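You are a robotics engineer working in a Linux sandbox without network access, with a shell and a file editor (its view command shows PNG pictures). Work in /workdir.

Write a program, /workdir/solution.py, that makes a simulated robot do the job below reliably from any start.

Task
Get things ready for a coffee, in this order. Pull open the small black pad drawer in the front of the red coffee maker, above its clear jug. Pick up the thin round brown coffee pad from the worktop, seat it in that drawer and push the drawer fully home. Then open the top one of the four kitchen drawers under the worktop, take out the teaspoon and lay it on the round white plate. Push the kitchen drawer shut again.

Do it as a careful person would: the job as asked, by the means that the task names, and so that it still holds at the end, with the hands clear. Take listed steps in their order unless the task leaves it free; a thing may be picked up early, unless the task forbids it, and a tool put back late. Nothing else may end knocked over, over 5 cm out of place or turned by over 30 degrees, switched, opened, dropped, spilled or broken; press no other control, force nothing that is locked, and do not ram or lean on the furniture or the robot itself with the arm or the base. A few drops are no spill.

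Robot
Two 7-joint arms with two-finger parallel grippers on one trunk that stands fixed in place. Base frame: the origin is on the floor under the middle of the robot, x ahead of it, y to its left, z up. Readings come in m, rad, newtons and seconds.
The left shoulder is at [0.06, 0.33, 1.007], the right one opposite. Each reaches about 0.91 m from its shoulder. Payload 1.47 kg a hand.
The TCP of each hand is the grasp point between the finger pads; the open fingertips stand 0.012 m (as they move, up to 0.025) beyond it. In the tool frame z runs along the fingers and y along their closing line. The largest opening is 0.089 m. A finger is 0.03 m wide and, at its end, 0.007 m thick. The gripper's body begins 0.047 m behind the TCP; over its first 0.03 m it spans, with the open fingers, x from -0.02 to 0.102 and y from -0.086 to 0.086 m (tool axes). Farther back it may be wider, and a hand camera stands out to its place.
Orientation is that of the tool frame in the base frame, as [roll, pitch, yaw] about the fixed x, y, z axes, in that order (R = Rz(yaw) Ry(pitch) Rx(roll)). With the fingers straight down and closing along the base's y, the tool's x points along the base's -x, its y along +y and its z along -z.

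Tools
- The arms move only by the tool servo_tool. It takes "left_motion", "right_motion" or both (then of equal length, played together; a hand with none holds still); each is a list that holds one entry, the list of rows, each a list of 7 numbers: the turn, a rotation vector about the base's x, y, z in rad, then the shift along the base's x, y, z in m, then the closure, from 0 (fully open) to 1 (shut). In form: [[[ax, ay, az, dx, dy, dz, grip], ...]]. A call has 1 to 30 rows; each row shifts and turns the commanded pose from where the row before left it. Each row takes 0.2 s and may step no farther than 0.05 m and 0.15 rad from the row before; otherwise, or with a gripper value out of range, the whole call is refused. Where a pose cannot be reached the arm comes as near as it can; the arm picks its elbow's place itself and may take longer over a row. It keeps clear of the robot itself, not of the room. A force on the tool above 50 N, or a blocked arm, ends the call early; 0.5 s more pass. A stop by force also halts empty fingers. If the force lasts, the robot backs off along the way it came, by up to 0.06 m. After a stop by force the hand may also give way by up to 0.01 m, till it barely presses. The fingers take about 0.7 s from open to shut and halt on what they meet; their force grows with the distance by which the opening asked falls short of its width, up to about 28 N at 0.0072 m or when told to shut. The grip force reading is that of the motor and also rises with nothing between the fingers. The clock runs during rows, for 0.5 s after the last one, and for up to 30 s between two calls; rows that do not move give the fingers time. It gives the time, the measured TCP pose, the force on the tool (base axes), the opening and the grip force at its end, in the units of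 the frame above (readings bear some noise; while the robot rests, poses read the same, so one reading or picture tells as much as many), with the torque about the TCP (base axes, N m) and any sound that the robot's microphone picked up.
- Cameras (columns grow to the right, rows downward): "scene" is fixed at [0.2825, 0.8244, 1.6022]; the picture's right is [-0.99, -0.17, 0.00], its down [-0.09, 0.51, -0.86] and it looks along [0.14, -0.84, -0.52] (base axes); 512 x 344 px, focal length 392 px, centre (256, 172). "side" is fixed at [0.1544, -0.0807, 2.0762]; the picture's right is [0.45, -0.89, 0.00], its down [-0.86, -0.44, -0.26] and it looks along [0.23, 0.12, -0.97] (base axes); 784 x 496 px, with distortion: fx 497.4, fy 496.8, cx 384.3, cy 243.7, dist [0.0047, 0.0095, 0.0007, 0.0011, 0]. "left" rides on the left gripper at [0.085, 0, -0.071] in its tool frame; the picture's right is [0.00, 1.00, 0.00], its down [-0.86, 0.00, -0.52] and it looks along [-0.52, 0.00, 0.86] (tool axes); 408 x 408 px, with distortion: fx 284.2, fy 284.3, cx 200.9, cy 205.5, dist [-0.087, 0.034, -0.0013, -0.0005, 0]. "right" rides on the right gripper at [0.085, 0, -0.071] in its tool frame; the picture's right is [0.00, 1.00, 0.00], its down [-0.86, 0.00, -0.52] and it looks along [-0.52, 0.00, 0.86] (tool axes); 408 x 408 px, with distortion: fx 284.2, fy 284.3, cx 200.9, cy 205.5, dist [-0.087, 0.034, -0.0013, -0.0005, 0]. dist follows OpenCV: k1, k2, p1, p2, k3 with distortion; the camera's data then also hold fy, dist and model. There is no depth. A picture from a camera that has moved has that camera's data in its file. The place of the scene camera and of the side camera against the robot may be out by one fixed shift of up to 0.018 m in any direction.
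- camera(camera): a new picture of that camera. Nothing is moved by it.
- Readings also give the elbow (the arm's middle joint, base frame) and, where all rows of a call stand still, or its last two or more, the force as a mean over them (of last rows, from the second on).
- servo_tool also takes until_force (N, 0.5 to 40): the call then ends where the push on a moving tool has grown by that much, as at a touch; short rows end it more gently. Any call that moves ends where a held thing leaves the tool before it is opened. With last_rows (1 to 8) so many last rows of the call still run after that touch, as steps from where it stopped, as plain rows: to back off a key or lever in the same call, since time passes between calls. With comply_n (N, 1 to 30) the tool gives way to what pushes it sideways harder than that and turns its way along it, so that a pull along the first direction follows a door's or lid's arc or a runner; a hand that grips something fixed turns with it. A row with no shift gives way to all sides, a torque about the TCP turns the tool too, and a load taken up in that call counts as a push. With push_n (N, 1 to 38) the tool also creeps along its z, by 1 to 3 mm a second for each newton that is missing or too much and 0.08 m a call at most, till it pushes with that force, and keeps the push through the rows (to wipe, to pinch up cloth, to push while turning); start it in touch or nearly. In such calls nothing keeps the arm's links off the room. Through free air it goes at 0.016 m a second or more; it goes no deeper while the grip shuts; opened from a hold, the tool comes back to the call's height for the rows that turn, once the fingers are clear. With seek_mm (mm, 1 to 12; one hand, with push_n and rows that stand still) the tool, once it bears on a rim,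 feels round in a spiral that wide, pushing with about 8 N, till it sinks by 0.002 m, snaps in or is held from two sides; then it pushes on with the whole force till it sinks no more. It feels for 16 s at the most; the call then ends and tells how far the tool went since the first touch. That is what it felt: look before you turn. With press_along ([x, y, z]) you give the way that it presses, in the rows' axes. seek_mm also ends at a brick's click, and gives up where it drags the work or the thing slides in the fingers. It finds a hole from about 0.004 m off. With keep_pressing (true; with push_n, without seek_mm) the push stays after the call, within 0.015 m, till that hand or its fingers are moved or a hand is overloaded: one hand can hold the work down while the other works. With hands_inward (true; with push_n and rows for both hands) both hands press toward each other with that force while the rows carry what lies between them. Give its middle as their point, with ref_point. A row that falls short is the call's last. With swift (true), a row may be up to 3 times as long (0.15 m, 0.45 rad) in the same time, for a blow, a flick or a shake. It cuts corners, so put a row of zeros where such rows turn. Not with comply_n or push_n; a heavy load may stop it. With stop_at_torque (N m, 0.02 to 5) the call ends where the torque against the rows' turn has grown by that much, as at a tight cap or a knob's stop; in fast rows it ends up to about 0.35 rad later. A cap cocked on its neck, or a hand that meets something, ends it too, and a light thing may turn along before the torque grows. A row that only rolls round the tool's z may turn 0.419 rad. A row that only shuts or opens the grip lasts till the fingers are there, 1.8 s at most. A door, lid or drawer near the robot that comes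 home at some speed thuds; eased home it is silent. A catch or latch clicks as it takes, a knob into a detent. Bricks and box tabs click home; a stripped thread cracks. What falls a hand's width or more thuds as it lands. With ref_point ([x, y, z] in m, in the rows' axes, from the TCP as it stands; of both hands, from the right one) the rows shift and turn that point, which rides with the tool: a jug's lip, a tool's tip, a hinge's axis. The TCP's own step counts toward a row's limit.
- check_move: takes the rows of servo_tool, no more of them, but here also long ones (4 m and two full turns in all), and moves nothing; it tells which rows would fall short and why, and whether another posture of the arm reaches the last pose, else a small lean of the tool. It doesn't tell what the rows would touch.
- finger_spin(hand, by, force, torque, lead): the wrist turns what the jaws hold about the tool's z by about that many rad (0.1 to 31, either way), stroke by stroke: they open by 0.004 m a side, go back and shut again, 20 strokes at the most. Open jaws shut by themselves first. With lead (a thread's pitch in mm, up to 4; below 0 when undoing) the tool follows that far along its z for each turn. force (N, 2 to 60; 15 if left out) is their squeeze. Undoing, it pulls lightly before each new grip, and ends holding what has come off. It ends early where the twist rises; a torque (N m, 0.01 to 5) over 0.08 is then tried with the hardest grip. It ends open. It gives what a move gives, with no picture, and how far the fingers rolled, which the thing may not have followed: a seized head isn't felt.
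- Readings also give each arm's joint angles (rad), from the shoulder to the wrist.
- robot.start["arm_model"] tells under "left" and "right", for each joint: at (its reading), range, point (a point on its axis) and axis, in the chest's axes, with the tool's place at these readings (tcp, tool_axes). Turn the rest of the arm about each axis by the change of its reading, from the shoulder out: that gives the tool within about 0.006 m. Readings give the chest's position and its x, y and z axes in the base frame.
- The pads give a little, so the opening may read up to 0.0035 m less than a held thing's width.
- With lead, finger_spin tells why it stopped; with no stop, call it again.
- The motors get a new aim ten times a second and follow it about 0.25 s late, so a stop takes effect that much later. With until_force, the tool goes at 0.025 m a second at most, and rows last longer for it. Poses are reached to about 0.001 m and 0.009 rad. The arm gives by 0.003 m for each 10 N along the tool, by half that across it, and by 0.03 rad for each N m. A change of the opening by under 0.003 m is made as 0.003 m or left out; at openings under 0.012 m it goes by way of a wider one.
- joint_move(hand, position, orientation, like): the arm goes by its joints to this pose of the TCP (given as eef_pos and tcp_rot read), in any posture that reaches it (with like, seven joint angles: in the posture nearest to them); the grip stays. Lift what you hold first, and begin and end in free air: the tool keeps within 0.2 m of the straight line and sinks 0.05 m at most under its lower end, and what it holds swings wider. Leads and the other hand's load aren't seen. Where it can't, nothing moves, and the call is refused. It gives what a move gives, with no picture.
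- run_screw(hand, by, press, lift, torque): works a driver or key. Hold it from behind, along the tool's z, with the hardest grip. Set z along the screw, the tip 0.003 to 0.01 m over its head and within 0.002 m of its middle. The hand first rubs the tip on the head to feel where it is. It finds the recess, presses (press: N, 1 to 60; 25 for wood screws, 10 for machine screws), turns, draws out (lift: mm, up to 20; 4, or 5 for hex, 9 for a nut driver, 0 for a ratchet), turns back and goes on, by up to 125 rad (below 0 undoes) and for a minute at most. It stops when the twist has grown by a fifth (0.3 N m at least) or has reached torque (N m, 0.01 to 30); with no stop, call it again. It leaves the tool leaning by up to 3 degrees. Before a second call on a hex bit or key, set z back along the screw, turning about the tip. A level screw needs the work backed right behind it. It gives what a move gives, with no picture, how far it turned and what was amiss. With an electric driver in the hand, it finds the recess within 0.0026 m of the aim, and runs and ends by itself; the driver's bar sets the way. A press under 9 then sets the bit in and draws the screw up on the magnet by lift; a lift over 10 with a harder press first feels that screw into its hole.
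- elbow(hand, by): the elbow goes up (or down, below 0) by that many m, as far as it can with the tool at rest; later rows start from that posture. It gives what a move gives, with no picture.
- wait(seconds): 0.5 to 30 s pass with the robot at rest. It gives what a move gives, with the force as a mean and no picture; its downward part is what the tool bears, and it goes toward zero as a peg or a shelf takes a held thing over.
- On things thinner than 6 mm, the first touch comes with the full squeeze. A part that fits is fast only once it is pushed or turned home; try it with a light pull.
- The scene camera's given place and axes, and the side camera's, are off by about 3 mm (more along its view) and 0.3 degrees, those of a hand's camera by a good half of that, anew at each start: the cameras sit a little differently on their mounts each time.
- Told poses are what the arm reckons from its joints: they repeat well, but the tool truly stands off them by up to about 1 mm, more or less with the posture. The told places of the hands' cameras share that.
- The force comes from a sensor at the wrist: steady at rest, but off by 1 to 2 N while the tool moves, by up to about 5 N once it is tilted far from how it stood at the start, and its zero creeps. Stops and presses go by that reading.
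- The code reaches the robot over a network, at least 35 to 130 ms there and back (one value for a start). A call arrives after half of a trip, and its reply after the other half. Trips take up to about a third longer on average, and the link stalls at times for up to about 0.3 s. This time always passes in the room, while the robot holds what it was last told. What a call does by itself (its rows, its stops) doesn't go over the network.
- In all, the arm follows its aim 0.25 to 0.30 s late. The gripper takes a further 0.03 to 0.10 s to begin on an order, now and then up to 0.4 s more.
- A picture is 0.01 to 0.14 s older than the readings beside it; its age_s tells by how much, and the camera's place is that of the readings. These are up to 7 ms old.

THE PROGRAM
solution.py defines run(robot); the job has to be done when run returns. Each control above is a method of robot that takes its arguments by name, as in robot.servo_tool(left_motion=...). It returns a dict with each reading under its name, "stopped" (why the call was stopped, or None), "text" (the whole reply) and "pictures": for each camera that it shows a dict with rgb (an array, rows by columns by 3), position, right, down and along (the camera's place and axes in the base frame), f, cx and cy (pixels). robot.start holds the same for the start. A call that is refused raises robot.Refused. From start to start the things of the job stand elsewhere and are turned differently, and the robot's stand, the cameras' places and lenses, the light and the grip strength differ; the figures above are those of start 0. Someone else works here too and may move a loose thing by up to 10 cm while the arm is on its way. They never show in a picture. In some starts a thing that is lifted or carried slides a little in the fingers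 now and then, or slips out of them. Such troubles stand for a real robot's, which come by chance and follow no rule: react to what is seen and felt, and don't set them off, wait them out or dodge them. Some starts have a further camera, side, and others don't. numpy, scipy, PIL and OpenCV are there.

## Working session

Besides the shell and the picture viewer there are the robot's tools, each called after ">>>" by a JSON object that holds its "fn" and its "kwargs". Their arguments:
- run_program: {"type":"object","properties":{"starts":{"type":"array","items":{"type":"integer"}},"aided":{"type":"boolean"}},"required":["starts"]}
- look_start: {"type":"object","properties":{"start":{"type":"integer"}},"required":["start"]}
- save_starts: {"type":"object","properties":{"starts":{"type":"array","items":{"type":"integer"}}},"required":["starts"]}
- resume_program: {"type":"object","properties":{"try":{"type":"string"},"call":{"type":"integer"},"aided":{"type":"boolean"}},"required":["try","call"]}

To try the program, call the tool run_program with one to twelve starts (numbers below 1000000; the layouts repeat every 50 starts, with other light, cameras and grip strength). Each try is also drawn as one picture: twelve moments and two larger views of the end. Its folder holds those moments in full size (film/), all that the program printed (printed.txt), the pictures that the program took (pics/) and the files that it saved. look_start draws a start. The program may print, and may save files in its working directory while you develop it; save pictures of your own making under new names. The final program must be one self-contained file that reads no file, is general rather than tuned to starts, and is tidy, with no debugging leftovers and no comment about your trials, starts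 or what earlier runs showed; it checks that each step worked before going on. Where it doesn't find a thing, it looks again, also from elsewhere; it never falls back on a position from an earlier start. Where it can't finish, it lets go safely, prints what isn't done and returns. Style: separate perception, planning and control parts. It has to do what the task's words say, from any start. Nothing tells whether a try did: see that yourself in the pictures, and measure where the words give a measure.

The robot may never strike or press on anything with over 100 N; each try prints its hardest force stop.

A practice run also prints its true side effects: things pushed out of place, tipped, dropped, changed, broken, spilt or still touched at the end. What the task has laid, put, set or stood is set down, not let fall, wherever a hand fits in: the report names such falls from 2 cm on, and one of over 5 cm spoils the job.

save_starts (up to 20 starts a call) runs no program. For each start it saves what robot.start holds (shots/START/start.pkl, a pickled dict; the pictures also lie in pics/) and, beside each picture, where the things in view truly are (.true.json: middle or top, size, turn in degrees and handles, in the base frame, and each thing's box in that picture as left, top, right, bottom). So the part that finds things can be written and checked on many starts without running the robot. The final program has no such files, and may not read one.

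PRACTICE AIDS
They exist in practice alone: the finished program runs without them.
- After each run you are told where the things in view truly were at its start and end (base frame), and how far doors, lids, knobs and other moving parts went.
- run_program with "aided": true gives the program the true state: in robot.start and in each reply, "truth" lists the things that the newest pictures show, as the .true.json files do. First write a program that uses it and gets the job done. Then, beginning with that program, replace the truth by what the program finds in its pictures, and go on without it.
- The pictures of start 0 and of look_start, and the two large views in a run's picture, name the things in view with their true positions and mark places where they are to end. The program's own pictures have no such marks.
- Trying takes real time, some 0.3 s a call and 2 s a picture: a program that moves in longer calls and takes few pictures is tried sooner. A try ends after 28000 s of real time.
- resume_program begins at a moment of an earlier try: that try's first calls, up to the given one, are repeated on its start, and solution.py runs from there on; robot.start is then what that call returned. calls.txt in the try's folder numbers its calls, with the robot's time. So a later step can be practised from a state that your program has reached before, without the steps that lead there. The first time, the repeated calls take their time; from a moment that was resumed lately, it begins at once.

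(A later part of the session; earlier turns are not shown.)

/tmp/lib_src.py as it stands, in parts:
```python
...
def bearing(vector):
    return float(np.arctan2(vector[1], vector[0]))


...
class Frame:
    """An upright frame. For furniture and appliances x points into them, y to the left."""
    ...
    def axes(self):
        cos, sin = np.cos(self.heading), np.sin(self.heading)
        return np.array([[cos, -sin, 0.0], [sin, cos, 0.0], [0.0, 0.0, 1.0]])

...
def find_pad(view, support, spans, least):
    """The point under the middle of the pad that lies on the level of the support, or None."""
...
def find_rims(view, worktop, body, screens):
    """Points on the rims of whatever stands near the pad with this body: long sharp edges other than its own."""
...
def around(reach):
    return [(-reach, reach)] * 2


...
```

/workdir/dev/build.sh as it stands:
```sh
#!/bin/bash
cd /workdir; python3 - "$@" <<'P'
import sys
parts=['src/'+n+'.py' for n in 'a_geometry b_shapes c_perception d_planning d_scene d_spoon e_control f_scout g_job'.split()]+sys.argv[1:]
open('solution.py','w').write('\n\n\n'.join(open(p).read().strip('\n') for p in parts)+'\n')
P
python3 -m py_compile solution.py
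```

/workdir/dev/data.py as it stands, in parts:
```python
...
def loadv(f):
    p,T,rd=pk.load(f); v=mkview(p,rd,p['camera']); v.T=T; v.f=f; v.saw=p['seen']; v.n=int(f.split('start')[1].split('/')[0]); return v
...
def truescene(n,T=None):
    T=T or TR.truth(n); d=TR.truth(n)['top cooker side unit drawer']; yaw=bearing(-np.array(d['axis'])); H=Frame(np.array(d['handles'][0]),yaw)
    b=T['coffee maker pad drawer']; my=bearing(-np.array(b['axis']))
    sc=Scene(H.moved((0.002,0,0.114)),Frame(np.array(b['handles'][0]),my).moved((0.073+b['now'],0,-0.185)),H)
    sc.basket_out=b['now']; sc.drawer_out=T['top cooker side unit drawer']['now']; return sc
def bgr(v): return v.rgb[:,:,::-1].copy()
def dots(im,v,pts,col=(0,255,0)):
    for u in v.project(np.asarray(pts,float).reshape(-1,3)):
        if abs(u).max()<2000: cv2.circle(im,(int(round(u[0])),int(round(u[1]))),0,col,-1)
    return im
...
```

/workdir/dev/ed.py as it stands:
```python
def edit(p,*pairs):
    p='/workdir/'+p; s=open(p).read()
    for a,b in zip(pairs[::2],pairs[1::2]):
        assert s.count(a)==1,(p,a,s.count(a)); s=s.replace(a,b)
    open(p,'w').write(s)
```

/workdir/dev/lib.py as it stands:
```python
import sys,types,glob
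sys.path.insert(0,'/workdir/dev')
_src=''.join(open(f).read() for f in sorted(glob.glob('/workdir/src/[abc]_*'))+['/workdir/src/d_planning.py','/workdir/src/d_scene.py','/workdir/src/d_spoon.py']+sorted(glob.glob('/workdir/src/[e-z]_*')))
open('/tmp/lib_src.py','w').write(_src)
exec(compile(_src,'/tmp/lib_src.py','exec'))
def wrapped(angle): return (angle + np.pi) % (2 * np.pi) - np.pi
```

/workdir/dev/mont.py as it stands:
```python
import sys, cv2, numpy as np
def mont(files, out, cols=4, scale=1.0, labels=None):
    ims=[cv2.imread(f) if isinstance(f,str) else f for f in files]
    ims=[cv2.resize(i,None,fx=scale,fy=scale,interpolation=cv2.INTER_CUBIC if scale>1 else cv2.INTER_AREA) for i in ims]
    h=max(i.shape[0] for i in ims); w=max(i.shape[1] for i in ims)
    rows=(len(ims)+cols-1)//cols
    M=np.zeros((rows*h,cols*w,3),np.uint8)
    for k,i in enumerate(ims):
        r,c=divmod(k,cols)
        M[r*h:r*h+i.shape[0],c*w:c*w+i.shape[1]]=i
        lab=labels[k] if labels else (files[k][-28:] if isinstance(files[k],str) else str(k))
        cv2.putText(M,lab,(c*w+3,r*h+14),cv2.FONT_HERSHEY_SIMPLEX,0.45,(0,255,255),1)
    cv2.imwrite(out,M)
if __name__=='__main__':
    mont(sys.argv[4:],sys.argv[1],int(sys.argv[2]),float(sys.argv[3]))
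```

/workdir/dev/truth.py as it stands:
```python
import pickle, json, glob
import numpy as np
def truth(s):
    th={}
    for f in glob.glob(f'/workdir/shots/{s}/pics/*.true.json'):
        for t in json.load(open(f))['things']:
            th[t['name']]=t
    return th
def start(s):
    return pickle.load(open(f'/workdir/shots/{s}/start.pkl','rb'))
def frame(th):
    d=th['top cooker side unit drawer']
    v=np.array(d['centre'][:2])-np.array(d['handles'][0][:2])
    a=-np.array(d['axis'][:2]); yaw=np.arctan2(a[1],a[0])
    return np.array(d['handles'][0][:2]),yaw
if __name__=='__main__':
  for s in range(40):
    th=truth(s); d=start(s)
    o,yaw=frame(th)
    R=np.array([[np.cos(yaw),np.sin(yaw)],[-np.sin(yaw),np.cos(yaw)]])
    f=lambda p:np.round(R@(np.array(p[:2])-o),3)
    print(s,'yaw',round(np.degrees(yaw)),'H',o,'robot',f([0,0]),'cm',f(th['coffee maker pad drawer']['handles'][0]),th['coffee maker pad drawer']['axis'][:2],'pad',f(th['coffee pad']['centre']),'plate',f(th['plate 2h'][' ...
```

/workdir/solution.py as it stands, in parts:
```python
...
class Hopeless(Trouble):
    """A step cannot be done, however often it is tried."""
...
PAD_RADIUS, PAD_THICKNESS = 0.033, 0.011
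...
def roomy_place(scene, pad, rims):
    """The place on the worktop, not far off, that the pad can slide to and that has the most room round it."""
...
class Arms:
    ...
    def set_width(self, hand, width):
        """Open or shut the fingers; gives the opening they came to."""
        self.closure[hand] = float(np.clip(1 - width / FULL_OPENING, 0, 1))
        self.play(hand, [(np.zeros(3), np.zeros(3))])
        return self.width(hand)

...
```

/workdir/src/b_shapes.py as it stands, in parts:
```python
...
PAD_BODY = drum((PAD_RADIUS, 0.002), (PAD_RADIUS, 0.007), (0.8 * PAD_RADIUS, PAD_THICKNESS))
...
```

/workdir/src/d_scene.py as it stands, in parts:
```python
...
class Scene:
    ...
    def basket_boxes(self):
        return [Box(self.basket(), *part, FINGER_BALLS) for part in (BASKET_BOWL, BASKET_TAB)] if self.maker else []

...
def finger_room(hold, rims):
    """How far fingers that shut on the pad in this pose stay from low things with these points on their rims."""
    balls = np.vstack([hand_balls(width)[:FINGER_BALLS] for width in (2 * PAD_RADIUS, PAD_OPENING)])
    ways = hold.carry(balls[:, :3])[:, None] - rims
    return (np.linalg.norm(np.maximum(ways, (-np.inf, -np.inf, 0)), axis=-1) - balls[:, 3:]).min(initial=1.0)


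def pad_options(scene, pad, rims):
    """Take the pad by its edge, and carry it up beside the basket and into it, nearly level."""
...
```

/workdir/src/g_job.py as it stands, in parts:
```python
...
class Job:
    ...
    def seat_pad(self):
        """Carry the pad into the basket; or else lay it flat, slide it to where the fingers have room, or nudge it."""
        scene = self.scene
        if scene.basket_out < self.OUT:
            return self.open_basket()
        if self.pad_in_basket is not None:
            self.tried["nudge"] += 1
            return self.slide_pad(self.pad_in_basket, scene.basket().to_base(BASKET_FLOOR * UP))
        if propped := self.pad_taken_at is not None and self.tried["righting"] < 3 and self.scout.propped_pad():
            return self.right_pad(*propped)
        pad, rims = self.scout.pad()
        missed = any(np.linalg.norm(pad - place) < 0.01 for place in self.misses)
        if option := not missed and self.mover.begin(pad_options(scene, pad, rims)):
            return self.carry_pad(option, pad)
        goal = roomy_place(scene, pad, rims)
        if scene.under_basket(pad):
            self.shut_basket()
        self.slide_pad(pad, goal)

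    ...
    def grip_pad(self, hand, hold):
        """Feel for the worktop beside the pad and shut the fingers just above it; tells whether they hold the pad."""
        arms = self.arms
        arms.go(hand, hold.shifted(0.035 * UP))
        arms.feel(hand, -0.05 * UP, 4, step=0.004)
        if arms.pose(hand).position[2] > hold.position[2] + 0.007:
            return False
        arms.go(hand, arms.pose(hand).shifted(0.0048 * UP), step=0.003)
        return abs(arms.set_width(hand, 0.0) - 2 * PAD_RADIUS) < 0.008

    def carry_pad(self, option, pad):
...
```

```bash
cd /workdir; sed -n '/STEP seat 2/,/STEP seat 3/p;/STEP seat 7/,/STEP seat 8/p' runs/051_start344/log.txt | cut -c1-170; cat > dev/t4.py <<'E'
from data import *
sc=truescene(44); sc.basket_out=0.112; sc.handle=None
ims=[]
for f in sorted(glob.glob('/workdir/runs/051_start344/*_pad.pkl'))[1:7]+sorted(glob.glob('/workdir/runs/050_start144/*_pad.pkl'))[-1:]+sorted(glob.glob('/workdir/runs/051_start344/*_padahead.pkl'))[-1:]:
    v=loadv(f); t=v.T['coffee pad']; pad=find_pad(v,Frame(np.array([*t['centre'][:2],0.91]),0.0),around(0.12),0.4)
    rims=find_rims(v,sc.kitchen,pad+PAD_BODY,sc.basket_boxes())
    o=pad_options(sc,pad,rims); print(f[-12:],v.T.get('coffee pad dish',{}).get('centre'),v.T.get('coffee pad dish',{}).get('size'),t['centre'],len(o),sorted({(round(np.degrees(bearing(x.poses[1].axes[:,2]))),round(1000*finger_room(x.poses[1],rims))) for x in o})[:8])
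    ims.append(dots(bgr(v),v,rims))
mont(ims,'/workdir/view/a.png',4)
E
python dev/t4.py
```

```text
STEP seat 2 t 91.8
   view 11_proppedpad.pkl left
   view 12_proppedpad.pkl left
  PROPPED None true [73, 197, 8] tilt 0
   view 13_pad.pkl right
  PAD err [2, 1, -8] at [74, 198, 0]
  NOPLAN seat_pad 8
     set_width l t 126.8 p [563, 240, 999] F [-0.1, -0.1, 0.2] w 0.0 
     feel l t 131.9 p [564, 240, 952] F [0.1, -0.1, 0.6] w 0.0 FELT
     drag l t 132.7 p [563, 240, 952] F [0.6, 0.0, 2.2] w 0.0 
     drag l t 135.5 p [592, 250, 952] F [-0.7, -0.2, 3.0] w 0.0 
  SLIDEPAD [74, 198, 0] [30, 10, 0]
     set_width l t 144.4 p [557, 0, 1184] F [0.8, -0.2, -1.4] w 0.0887 
   view 14_basket.pkl left
  MAKER err [-3, 1, 1] 0.1 out 111 true 112 pad None truepad [-95, 244, -164] 0
CHECK False
STEP seat 3 t 145.2
STEP seat 7 t 344.0
   view 31_proppedpad.pkl left
   view 32_proppedpad.pkl left
  PROPPED None true [163, 219, 8] tilt 0
   view 33_pad.pkl left
  PAD err [-2, 2, -8] at [162, 221, 0]
     set_width l t 368.1 p [641, 261, 982] F [0.1, -1.0, 0.4] w 0.0816 
  PLAN left pad 7.72
   view 34_padahead.pkl left
  PADAHEAD err [-2, -1, -8]
     feel l t 372.9 p [642, 260, 934] F [0.6, -1.3, 1.3] w 0.0819 FELT
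     set_width l t 379.6 p [641, 260, 939] F [0.3, -0.9, -0.2] w 0.0683 
     carry_pad l t 380.8 p [641, 261, 980] F [0.3, -0.7, -0.8] w 0.0683 
     carry_pad l t 386.6 p [659, -1, 1157] F [-2.5, 0.1, 0.3] w 0.0683 
     feel l t 388.8 p [659, -1, 1153] F [0.2, -0.3, 0.2] w 0.068 FELT
     set_width l t 389.9 p [659, -1, 1153] F [0.7, -0.1, -0.2] w 0.0724 
     set_width l t 390.9 p [659, -1, 1153] F [0.8, -0.1, -0.3] w 0.0636 
     set_width l t 398.0 p [558, 0, 1184] F [1.2, -0.3, -1.4] w 0.0884 
   view 35_basket.pkl left
   view 36_maker.pkl left
   view 37_maker.pkl left
  MAKER err [-2, 0, 0] -0.2 out 111 true 112 pad None truepad [-10, -7, 36] 0
   view 38_basket.pkl left
  MAKER err [-2, 1, 0] -0.2 out 111 true 112 pad [15, -19, 173] truepad [-10, -7, 36] 0
CHECK False
STEP seat 8 t 409.0
4/13_pad.pkl [0.6, 0.25, 0.922] [0.1, 0.17, 0.025] [0.552, 0.239, 0.919] 4 [(90, 4)]
4/17_pad.pkl [0.616, 0.254, 0.922] [0.1, 0.17, 0.025] [0.568, 0.243, 0.919] 0 []
4/21_pad.pkl [0.632, 0.257, 0.922] [0.1, 0.17, 0.025] [0.584, 0.247, 0.919] 0 []
4/25_pad.pkl [0.649, 0.261, 0.922] [0.1, 0.17, 0.025] [0.601, 0.251, 0.919] 16 [(-90, 4), (90, 4)]
4/29_pad.pkl [0.666, 0.265, 0.922] [0.1, 0.17, 0.025] [0.618, 0.255, 0.919] 0 []
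4/33_pad.pkl [0.691, 0.27, 0.922] [0.1, 0.17, 0.025] [0.643, 0.26, 0.919] 12 [(-90, 4)]
4/18_pad.pkl [0.6, 0.25, 0.922] [0.1, 0.17, 0.025] [0.598, 0.247, 0.919] 128 [(-90, 12), (-90, 13), (-90, 14), (-68, 5), (-68, 6), (-68, 8), (-68, 9), (-68, 10)]
padahead.pkl [0.691, 0.27, 0.922] [0.1, 0.17, 0.025] [0.643, 0.26, 0.919] 0 []
```

View /workdir/view/a.png

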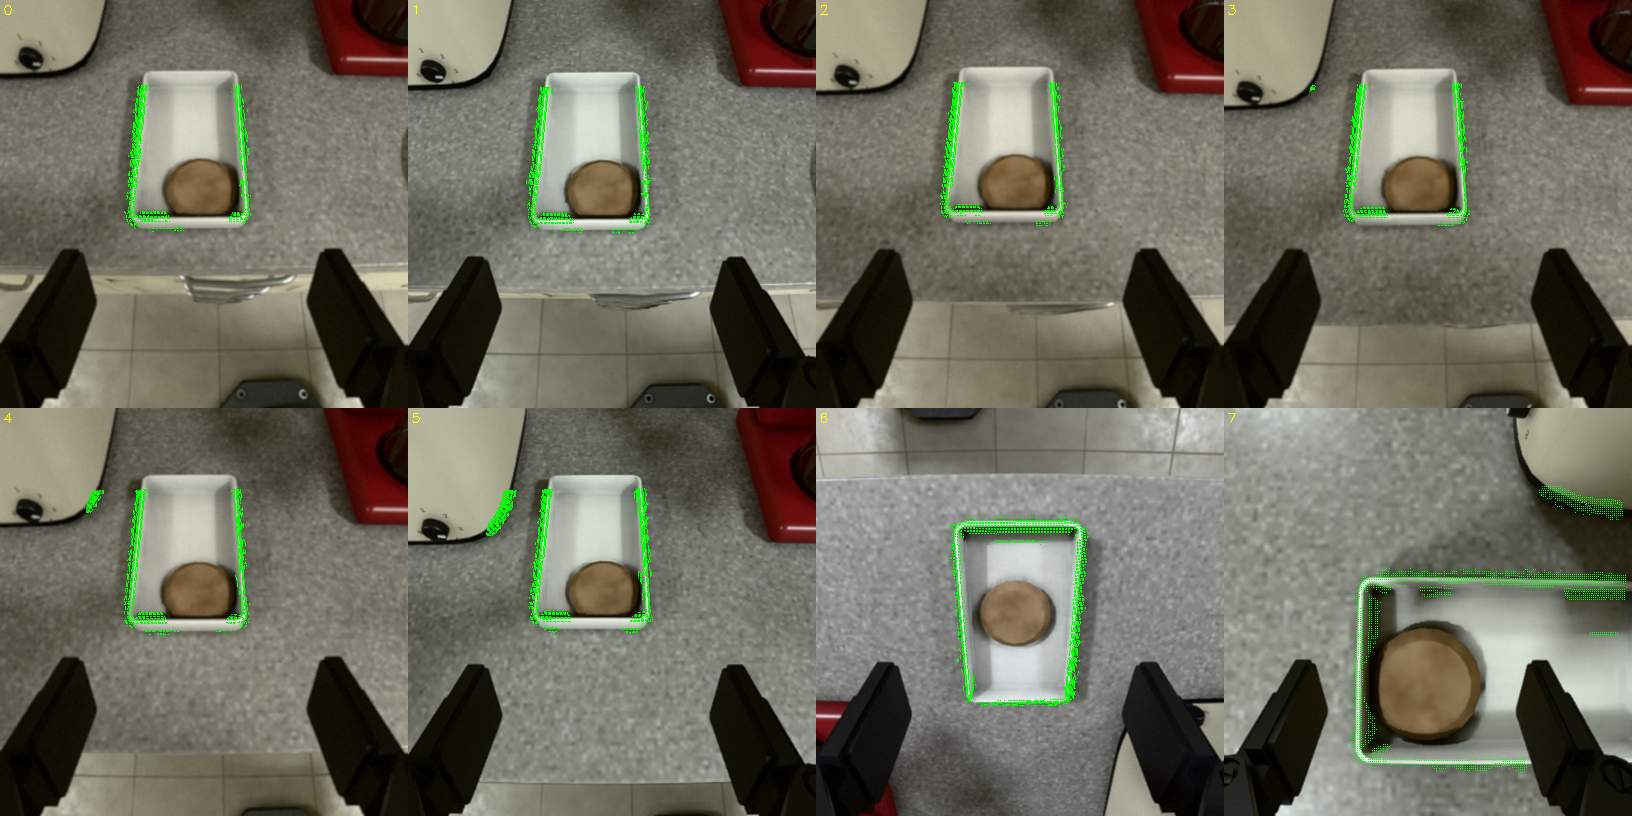

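```bash
cd /workdir; grep -h "carry_pad" runs/0[34]*/log.txt | grep -v stopped | awk '{for(i=1;i<=NF;i++) if($i=="w") print $(i+1)}' | sort -n | uniq -c | tr '\n' ';'; grep -c SLIDEPAD runs/0[234]*/log.txt | grep -v ":0"
```

```text
      1 0.0636;      2 0.0647;      5 0.0648;      2 0.0649;     24 0.0651;     26 0.0652;     23 0.0653;      4 0.0654;     18 0.0655;     21 0.0656;      8 0.0657;      4 0.066;      1 0.0661;runs/034_start12/log.txt:2
runs/034_start13/log.txt:1
runs/034_start17/log.txt:1
runs/034_start18/log.txt:1
runs/034_start21/log.txt:1
runs/040_start113/log.txt:1
runs/041_start132/log.txt:1
```

```bash
cd /workdir; python - <<'E'
import sys; sys.path.insert(0,'dev')
from ed import edit
edit('src/g_job.py',
'''        return abs(arms.set_width(hand, 0.0) - 2 * PAD_RADIUS) < 0.008
''','''        return -0.008 < arms.set_width(hand, 0.0) - 2 * PAD_RADIUS < 0.0015
''',
'''        goal = roomy_place(scene, pad, rims)
''','''        if self.tried["slide"] >= 3:
            raise Hopeless("the fingers find no room round the pad")
        self.tried["slide"] += 1
        goal = roomy_place(scene, pad, rims)
''')
E
dev/build.sh; awk 'length>120' solution.py; sed -n '/def seat_pad/,/def pad_is_seated/p' src/g_job.py; cat dev/spoonplan.py | head -40
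```

```text
    def seat_pad(self):
        """Carry the pad into the basket; or else lay it flat, slide it to where the fingers have room, or nudge it."""
        scene = self.scene
        if scene.basket_out < self.OUT:
            return self.open_basket()
        if self.pad_in_basket is not None:
            self.tried["nudge"] += 1
            return self.slide_pad(self.pad_in_basket, scene.basket().to_base(BASKET_FLOOR * UP))
        if propped := self.pad_taken_at is not None and self.tried["righting"] < 3 and self.scout.propped_pad():
            return self.right_pad(*propped)
        pad, rims = self.scout.pad()
        missed = any(np.linalg.norm(pad - place) < 0.01 for place in self.misses)
        if option := not missed and self.mover.begin(pad_options(scene, pad, rims)):
            return self.carry_pad(option, pad)
        if self.tried["slide"] >= 3:
            raise Hopeless("the fingers find no room round the pad")
        self.tried["slide"] += 1
        goal = roomy_place(scene, pad, rims)
        if scene.under_basket(pad):
            self.shut_basket()
        self.slide_pad(pad, goal)

    def slide_pad(self, pad, goal):
        hand = self.begin(dragging_options(self.scene, pad, goal)).hand
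        try:
            self.arms.drag(hand, goal - pad)
        finally:
            self.arms.go(hand, self.arms.pose(hand).shifted(0.04 * UP), step=0.01)

    def right_pad(self, pad, rims):
        """Lay a pad that has slipped and is propped on something back where it was taken from."""
        self.tried["righting"] += 1
        option = self.begin(righting_options(pad, rims, self.pad_taken_at))
        arms, hand, (_, hold, *carry, _) = self.arms, option.hand, option.poses
        try:
            if not arms.line(hand, hold, step=0.004, until_force=3):
                arms.go(hand, arms.pose(hand).shifted(0.004 * UP))
            if arms.pose(hand).position[2] < hold.position[2] + 0.009:
                arms.set_width(hand, 0.0)
            if not (arms.holding(hand) and arms.line(hand, *carry, step=0.015)):
                raise Trouble("the pad did not come free")
            self.scout.last_seen["coffee pad"] = self.pad_taken_at
        finally:
            self.set_down(hand, PAD_OPENING)
            arms.go(hand, arms.pose(hand).shifted(0.04 * UP), step=0.01)

    def grip_pad(self, hand, hold):
        """Feel for the worktop beside the pad and shut the fingers just above it; tells whether they hold the pad."""
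        arms = self.arms
        arms.go(hand, hold.shifted(0.035 * UP))
        arms.feel(hand, -0.05 * UP, 4, step=0.004)
        if arms.pose(hand).position[2] > hold.position[2] + 0.007:
            return False
        arms.go(hand, arms.pose(hand).shifted(0.0048 * UP), step=0.003)
        return -0.008 < arms.set_width(hand, 0.0) - 2 * PAD_RADIUS < 0.0015

    def carry_pad(self, option, pad):
        arms, hand, (_, hold, lifted, *carry, seat) = self.arms, option.hand, option.poses
        seen = self.scout.pad_ahead(hand, pad)
        if seen is None or np.linalg.norm(seen - pad) > 0.015:
            raise Trouble("the pad is no longer where it was")
        hold = hold.shifted((seen - pad) / 2)
        try:
            if not self.grip_pad(hand, hold):
                self.misses.append(pad)
                raise Trouble("the fingers missed the pad")
            if self.pad_taken_at is None:
                self.pad_taken_at = pad
            if not (arms.line(hand, lifted, step=0.015) and arms.line(hand, *carry, step=0.025) and arms.holding(hand)):
                self.scout.last_seen["coffee pad"] = arms.pose(hand).position
                raise Trouble("the pad did not get to the drawer")
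            arms.go(hand, carry[-1])
            arms.feel(hand, seat.position - arms.pose(hand).position, 3, step=0.004)
            arms.set_width(hand, 2 * PAD_RADIUS + 0.007)
            arms.set_width(hand, 2 * PAD_RADIUS - 0.002)
        except Trouble:
            self.set_down(hand, PAD_OPENING)
            raise
        finally:
            arms.go(hand, arms.pose(hand).shifted(0.04 * UP), step=0.01)

    def pad_is_seated(self):
import sys,time; sys.path.insert(0,'/workdir/dev')
from lib import *
import truth as TR
def setup(n):
    st=TR.start(n); T=TR.truth(n); P=Planner(st)
    d=T['top cooker side unit drawer']; yaw=bearing(-np.array(d['axis'])); H=Frame(np.array(d['handles'][0]),yaw)
    sc=Scene(H.moved((0.002,0,0.114)),Frame(np.array(T['coffee maker pad drawer']['handles'][0]),yaw).moved((0.073,0,-0.185)),H)
    J={h:np.array(st[h+'_joint angles']) for h in HANDS}
    for h in HANDS: P.parked[h]=P.ranked(parking_options(h,P.chains[h].shoulder),sc.obstacles(True),J)[0][1]
    return P,sc,dict(P.parked),np.array(T['plate 2h']['top'])
def solve(P,sc,J,plate,sp,verbose=True):
    t=time.time(); out=''
    for it in range(4):
        hs=P.holds(pinch_sketches(sc,sp,plate),J,10); why=''
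        for k,g in enumerate(hs):
            os=carrying_options(sc,sp,g,plate); r=P.ranked(os,sc.obstacles(),J); why+='i' if os else 'w'
            if r:
                w=r[0][0].notes['way']
                return out+'pinch#%d %s %s %s clear %.3f turn %d (%.0fs)'%(k,r[0][0].hand,g[0],np.round(np.degrees(g[1:])),hand_clearance(stacked(w),hand_balls(SPOON_OPENING),sc.obstacles()).min(),np.degrees(w[0].gap_to(w[-1])[1][2]),time.time()-t)
        why+='|'; r=None
        for g in P.holds(touch_sketches(sc,sp),J,16):
            os=dragging_options(sc,sp,g,plate); r=P.ranked(os,sc.obstacles(),J); why+='i' if os else 'w'
            if r: break
        if not r: return out+'STUCK %s (%.0fs)'%(why,time.time()-t)
        s=r[0][0].notes['stroke']; tip=lambda p:p.backed(-finger_reach(0)).position; mv=tip(s[-1])-tip(s[0]); mv[2]=0
        sp=Frame(sp.origin+mv,sp.heading); out+='%s drag %s %s %s %s; '%(why,r[0][0].hand,g[0],np.round(np.degrees(g[1:])),np.round(mv@sc.handle.axes,3)[:2])
    return out+'FAILED'
if __name__=='__main__':
  for n,x,y,yaw,extra in ((0,.299,-.119,-64,0),(22,.322,-.063,59,0),(23,.344,-.078,-125,0),(8,.116,-.096,-122,0),(3,.314,-.143,-108,.008),(4,.141,-.029,110,.008),(1,.246,-.058,-20,.008),(14,.35,.15,90,0),(14,.12,.17,10,0),(33,.33,.17,170,0)):
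    P,sc,J,plate=setup(n); sc.drawer_out=min(0.42,sc.drawer_room()+extra)
    print(n,round(x-sc.drawer_out,3),y,yaw,solve(P,sc,J,plate,Frame(sc.drawer().to_base((x,y,TRAY_FLOOR)),sc.handle.heading+rad(yaw))),flush=True)
```

```bash
cd /workdir; ls; ls dev; wc -l src/*.py solution.py; cat dev/build.sh; cat dev/sum.sh
```

```text
__pycache__
dev
old
pics
runs
shots
solution.py
src
start0
view
__pycache__
base.py
build.sh
cam.py
data.py
e1.py
e2.py
e3.py
e4.py
e5.py
e6.py
e7.py
e8.py
e9.py
ed.py
fake.py
hooks.py
hooks2.py
inject.py
lean.py
lean2.py
lean3.py
lg.sh
lib.py
m2.py
m3.py
mont.py
ms.py
padmap.py
pk.py
resume.py
resume_pad.py
sat.py
scene0.py
sp.py
spoonplan.py
sum.sh
t.py
t2.py
t3.py
t4.py
table.py
truth.py
wt.py
x1.py
x2.py
x3.py
   138 src/a_geometry.py
   117 src/b_shapes.py
   478 src/c_perception.py
   178 src/d_planning.py
   281 src/d_scene.py
   126 src/d_spoon.py
   220 src/e_control.py
   207 src/f_scout.py
   338 src/g_job.py
  2081 solution.py
  4164 total
#!/bin/bash
cd /workdir; python3 - "$@" <<'P'
import sys
parts=['src/'+n+'.py' for n in 'a_geometry b_shapes c_perception d_planning d_scene d_spoon e_control f_scout g_job'.split()]+sys.argv[1:]
open('solution.py','w').write('\n\n\n'.join(open(p).read().strip('\n') for p in parts)+'\n')
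P
python3 -m py_compile solution.py
#!/bin/bash
# short account of runs: dev/sum.sh 018
for d in /workdir/runs/$1_start${2:-*}; do echo "== $(basename $d): $(grep -E '^END' $d/log.txt)"; grep -E "  !|NOPLAN|CHECK False|hook|thud|left the|stopped|PLAN .* Pinch|SPOON|JOG" $d/log.txt | uniq -c | cut -c6-${W:-135}; grep -vE "^undone" $d/printed.txt | uniq -c | tail -8 | cut -c1-160; done
```

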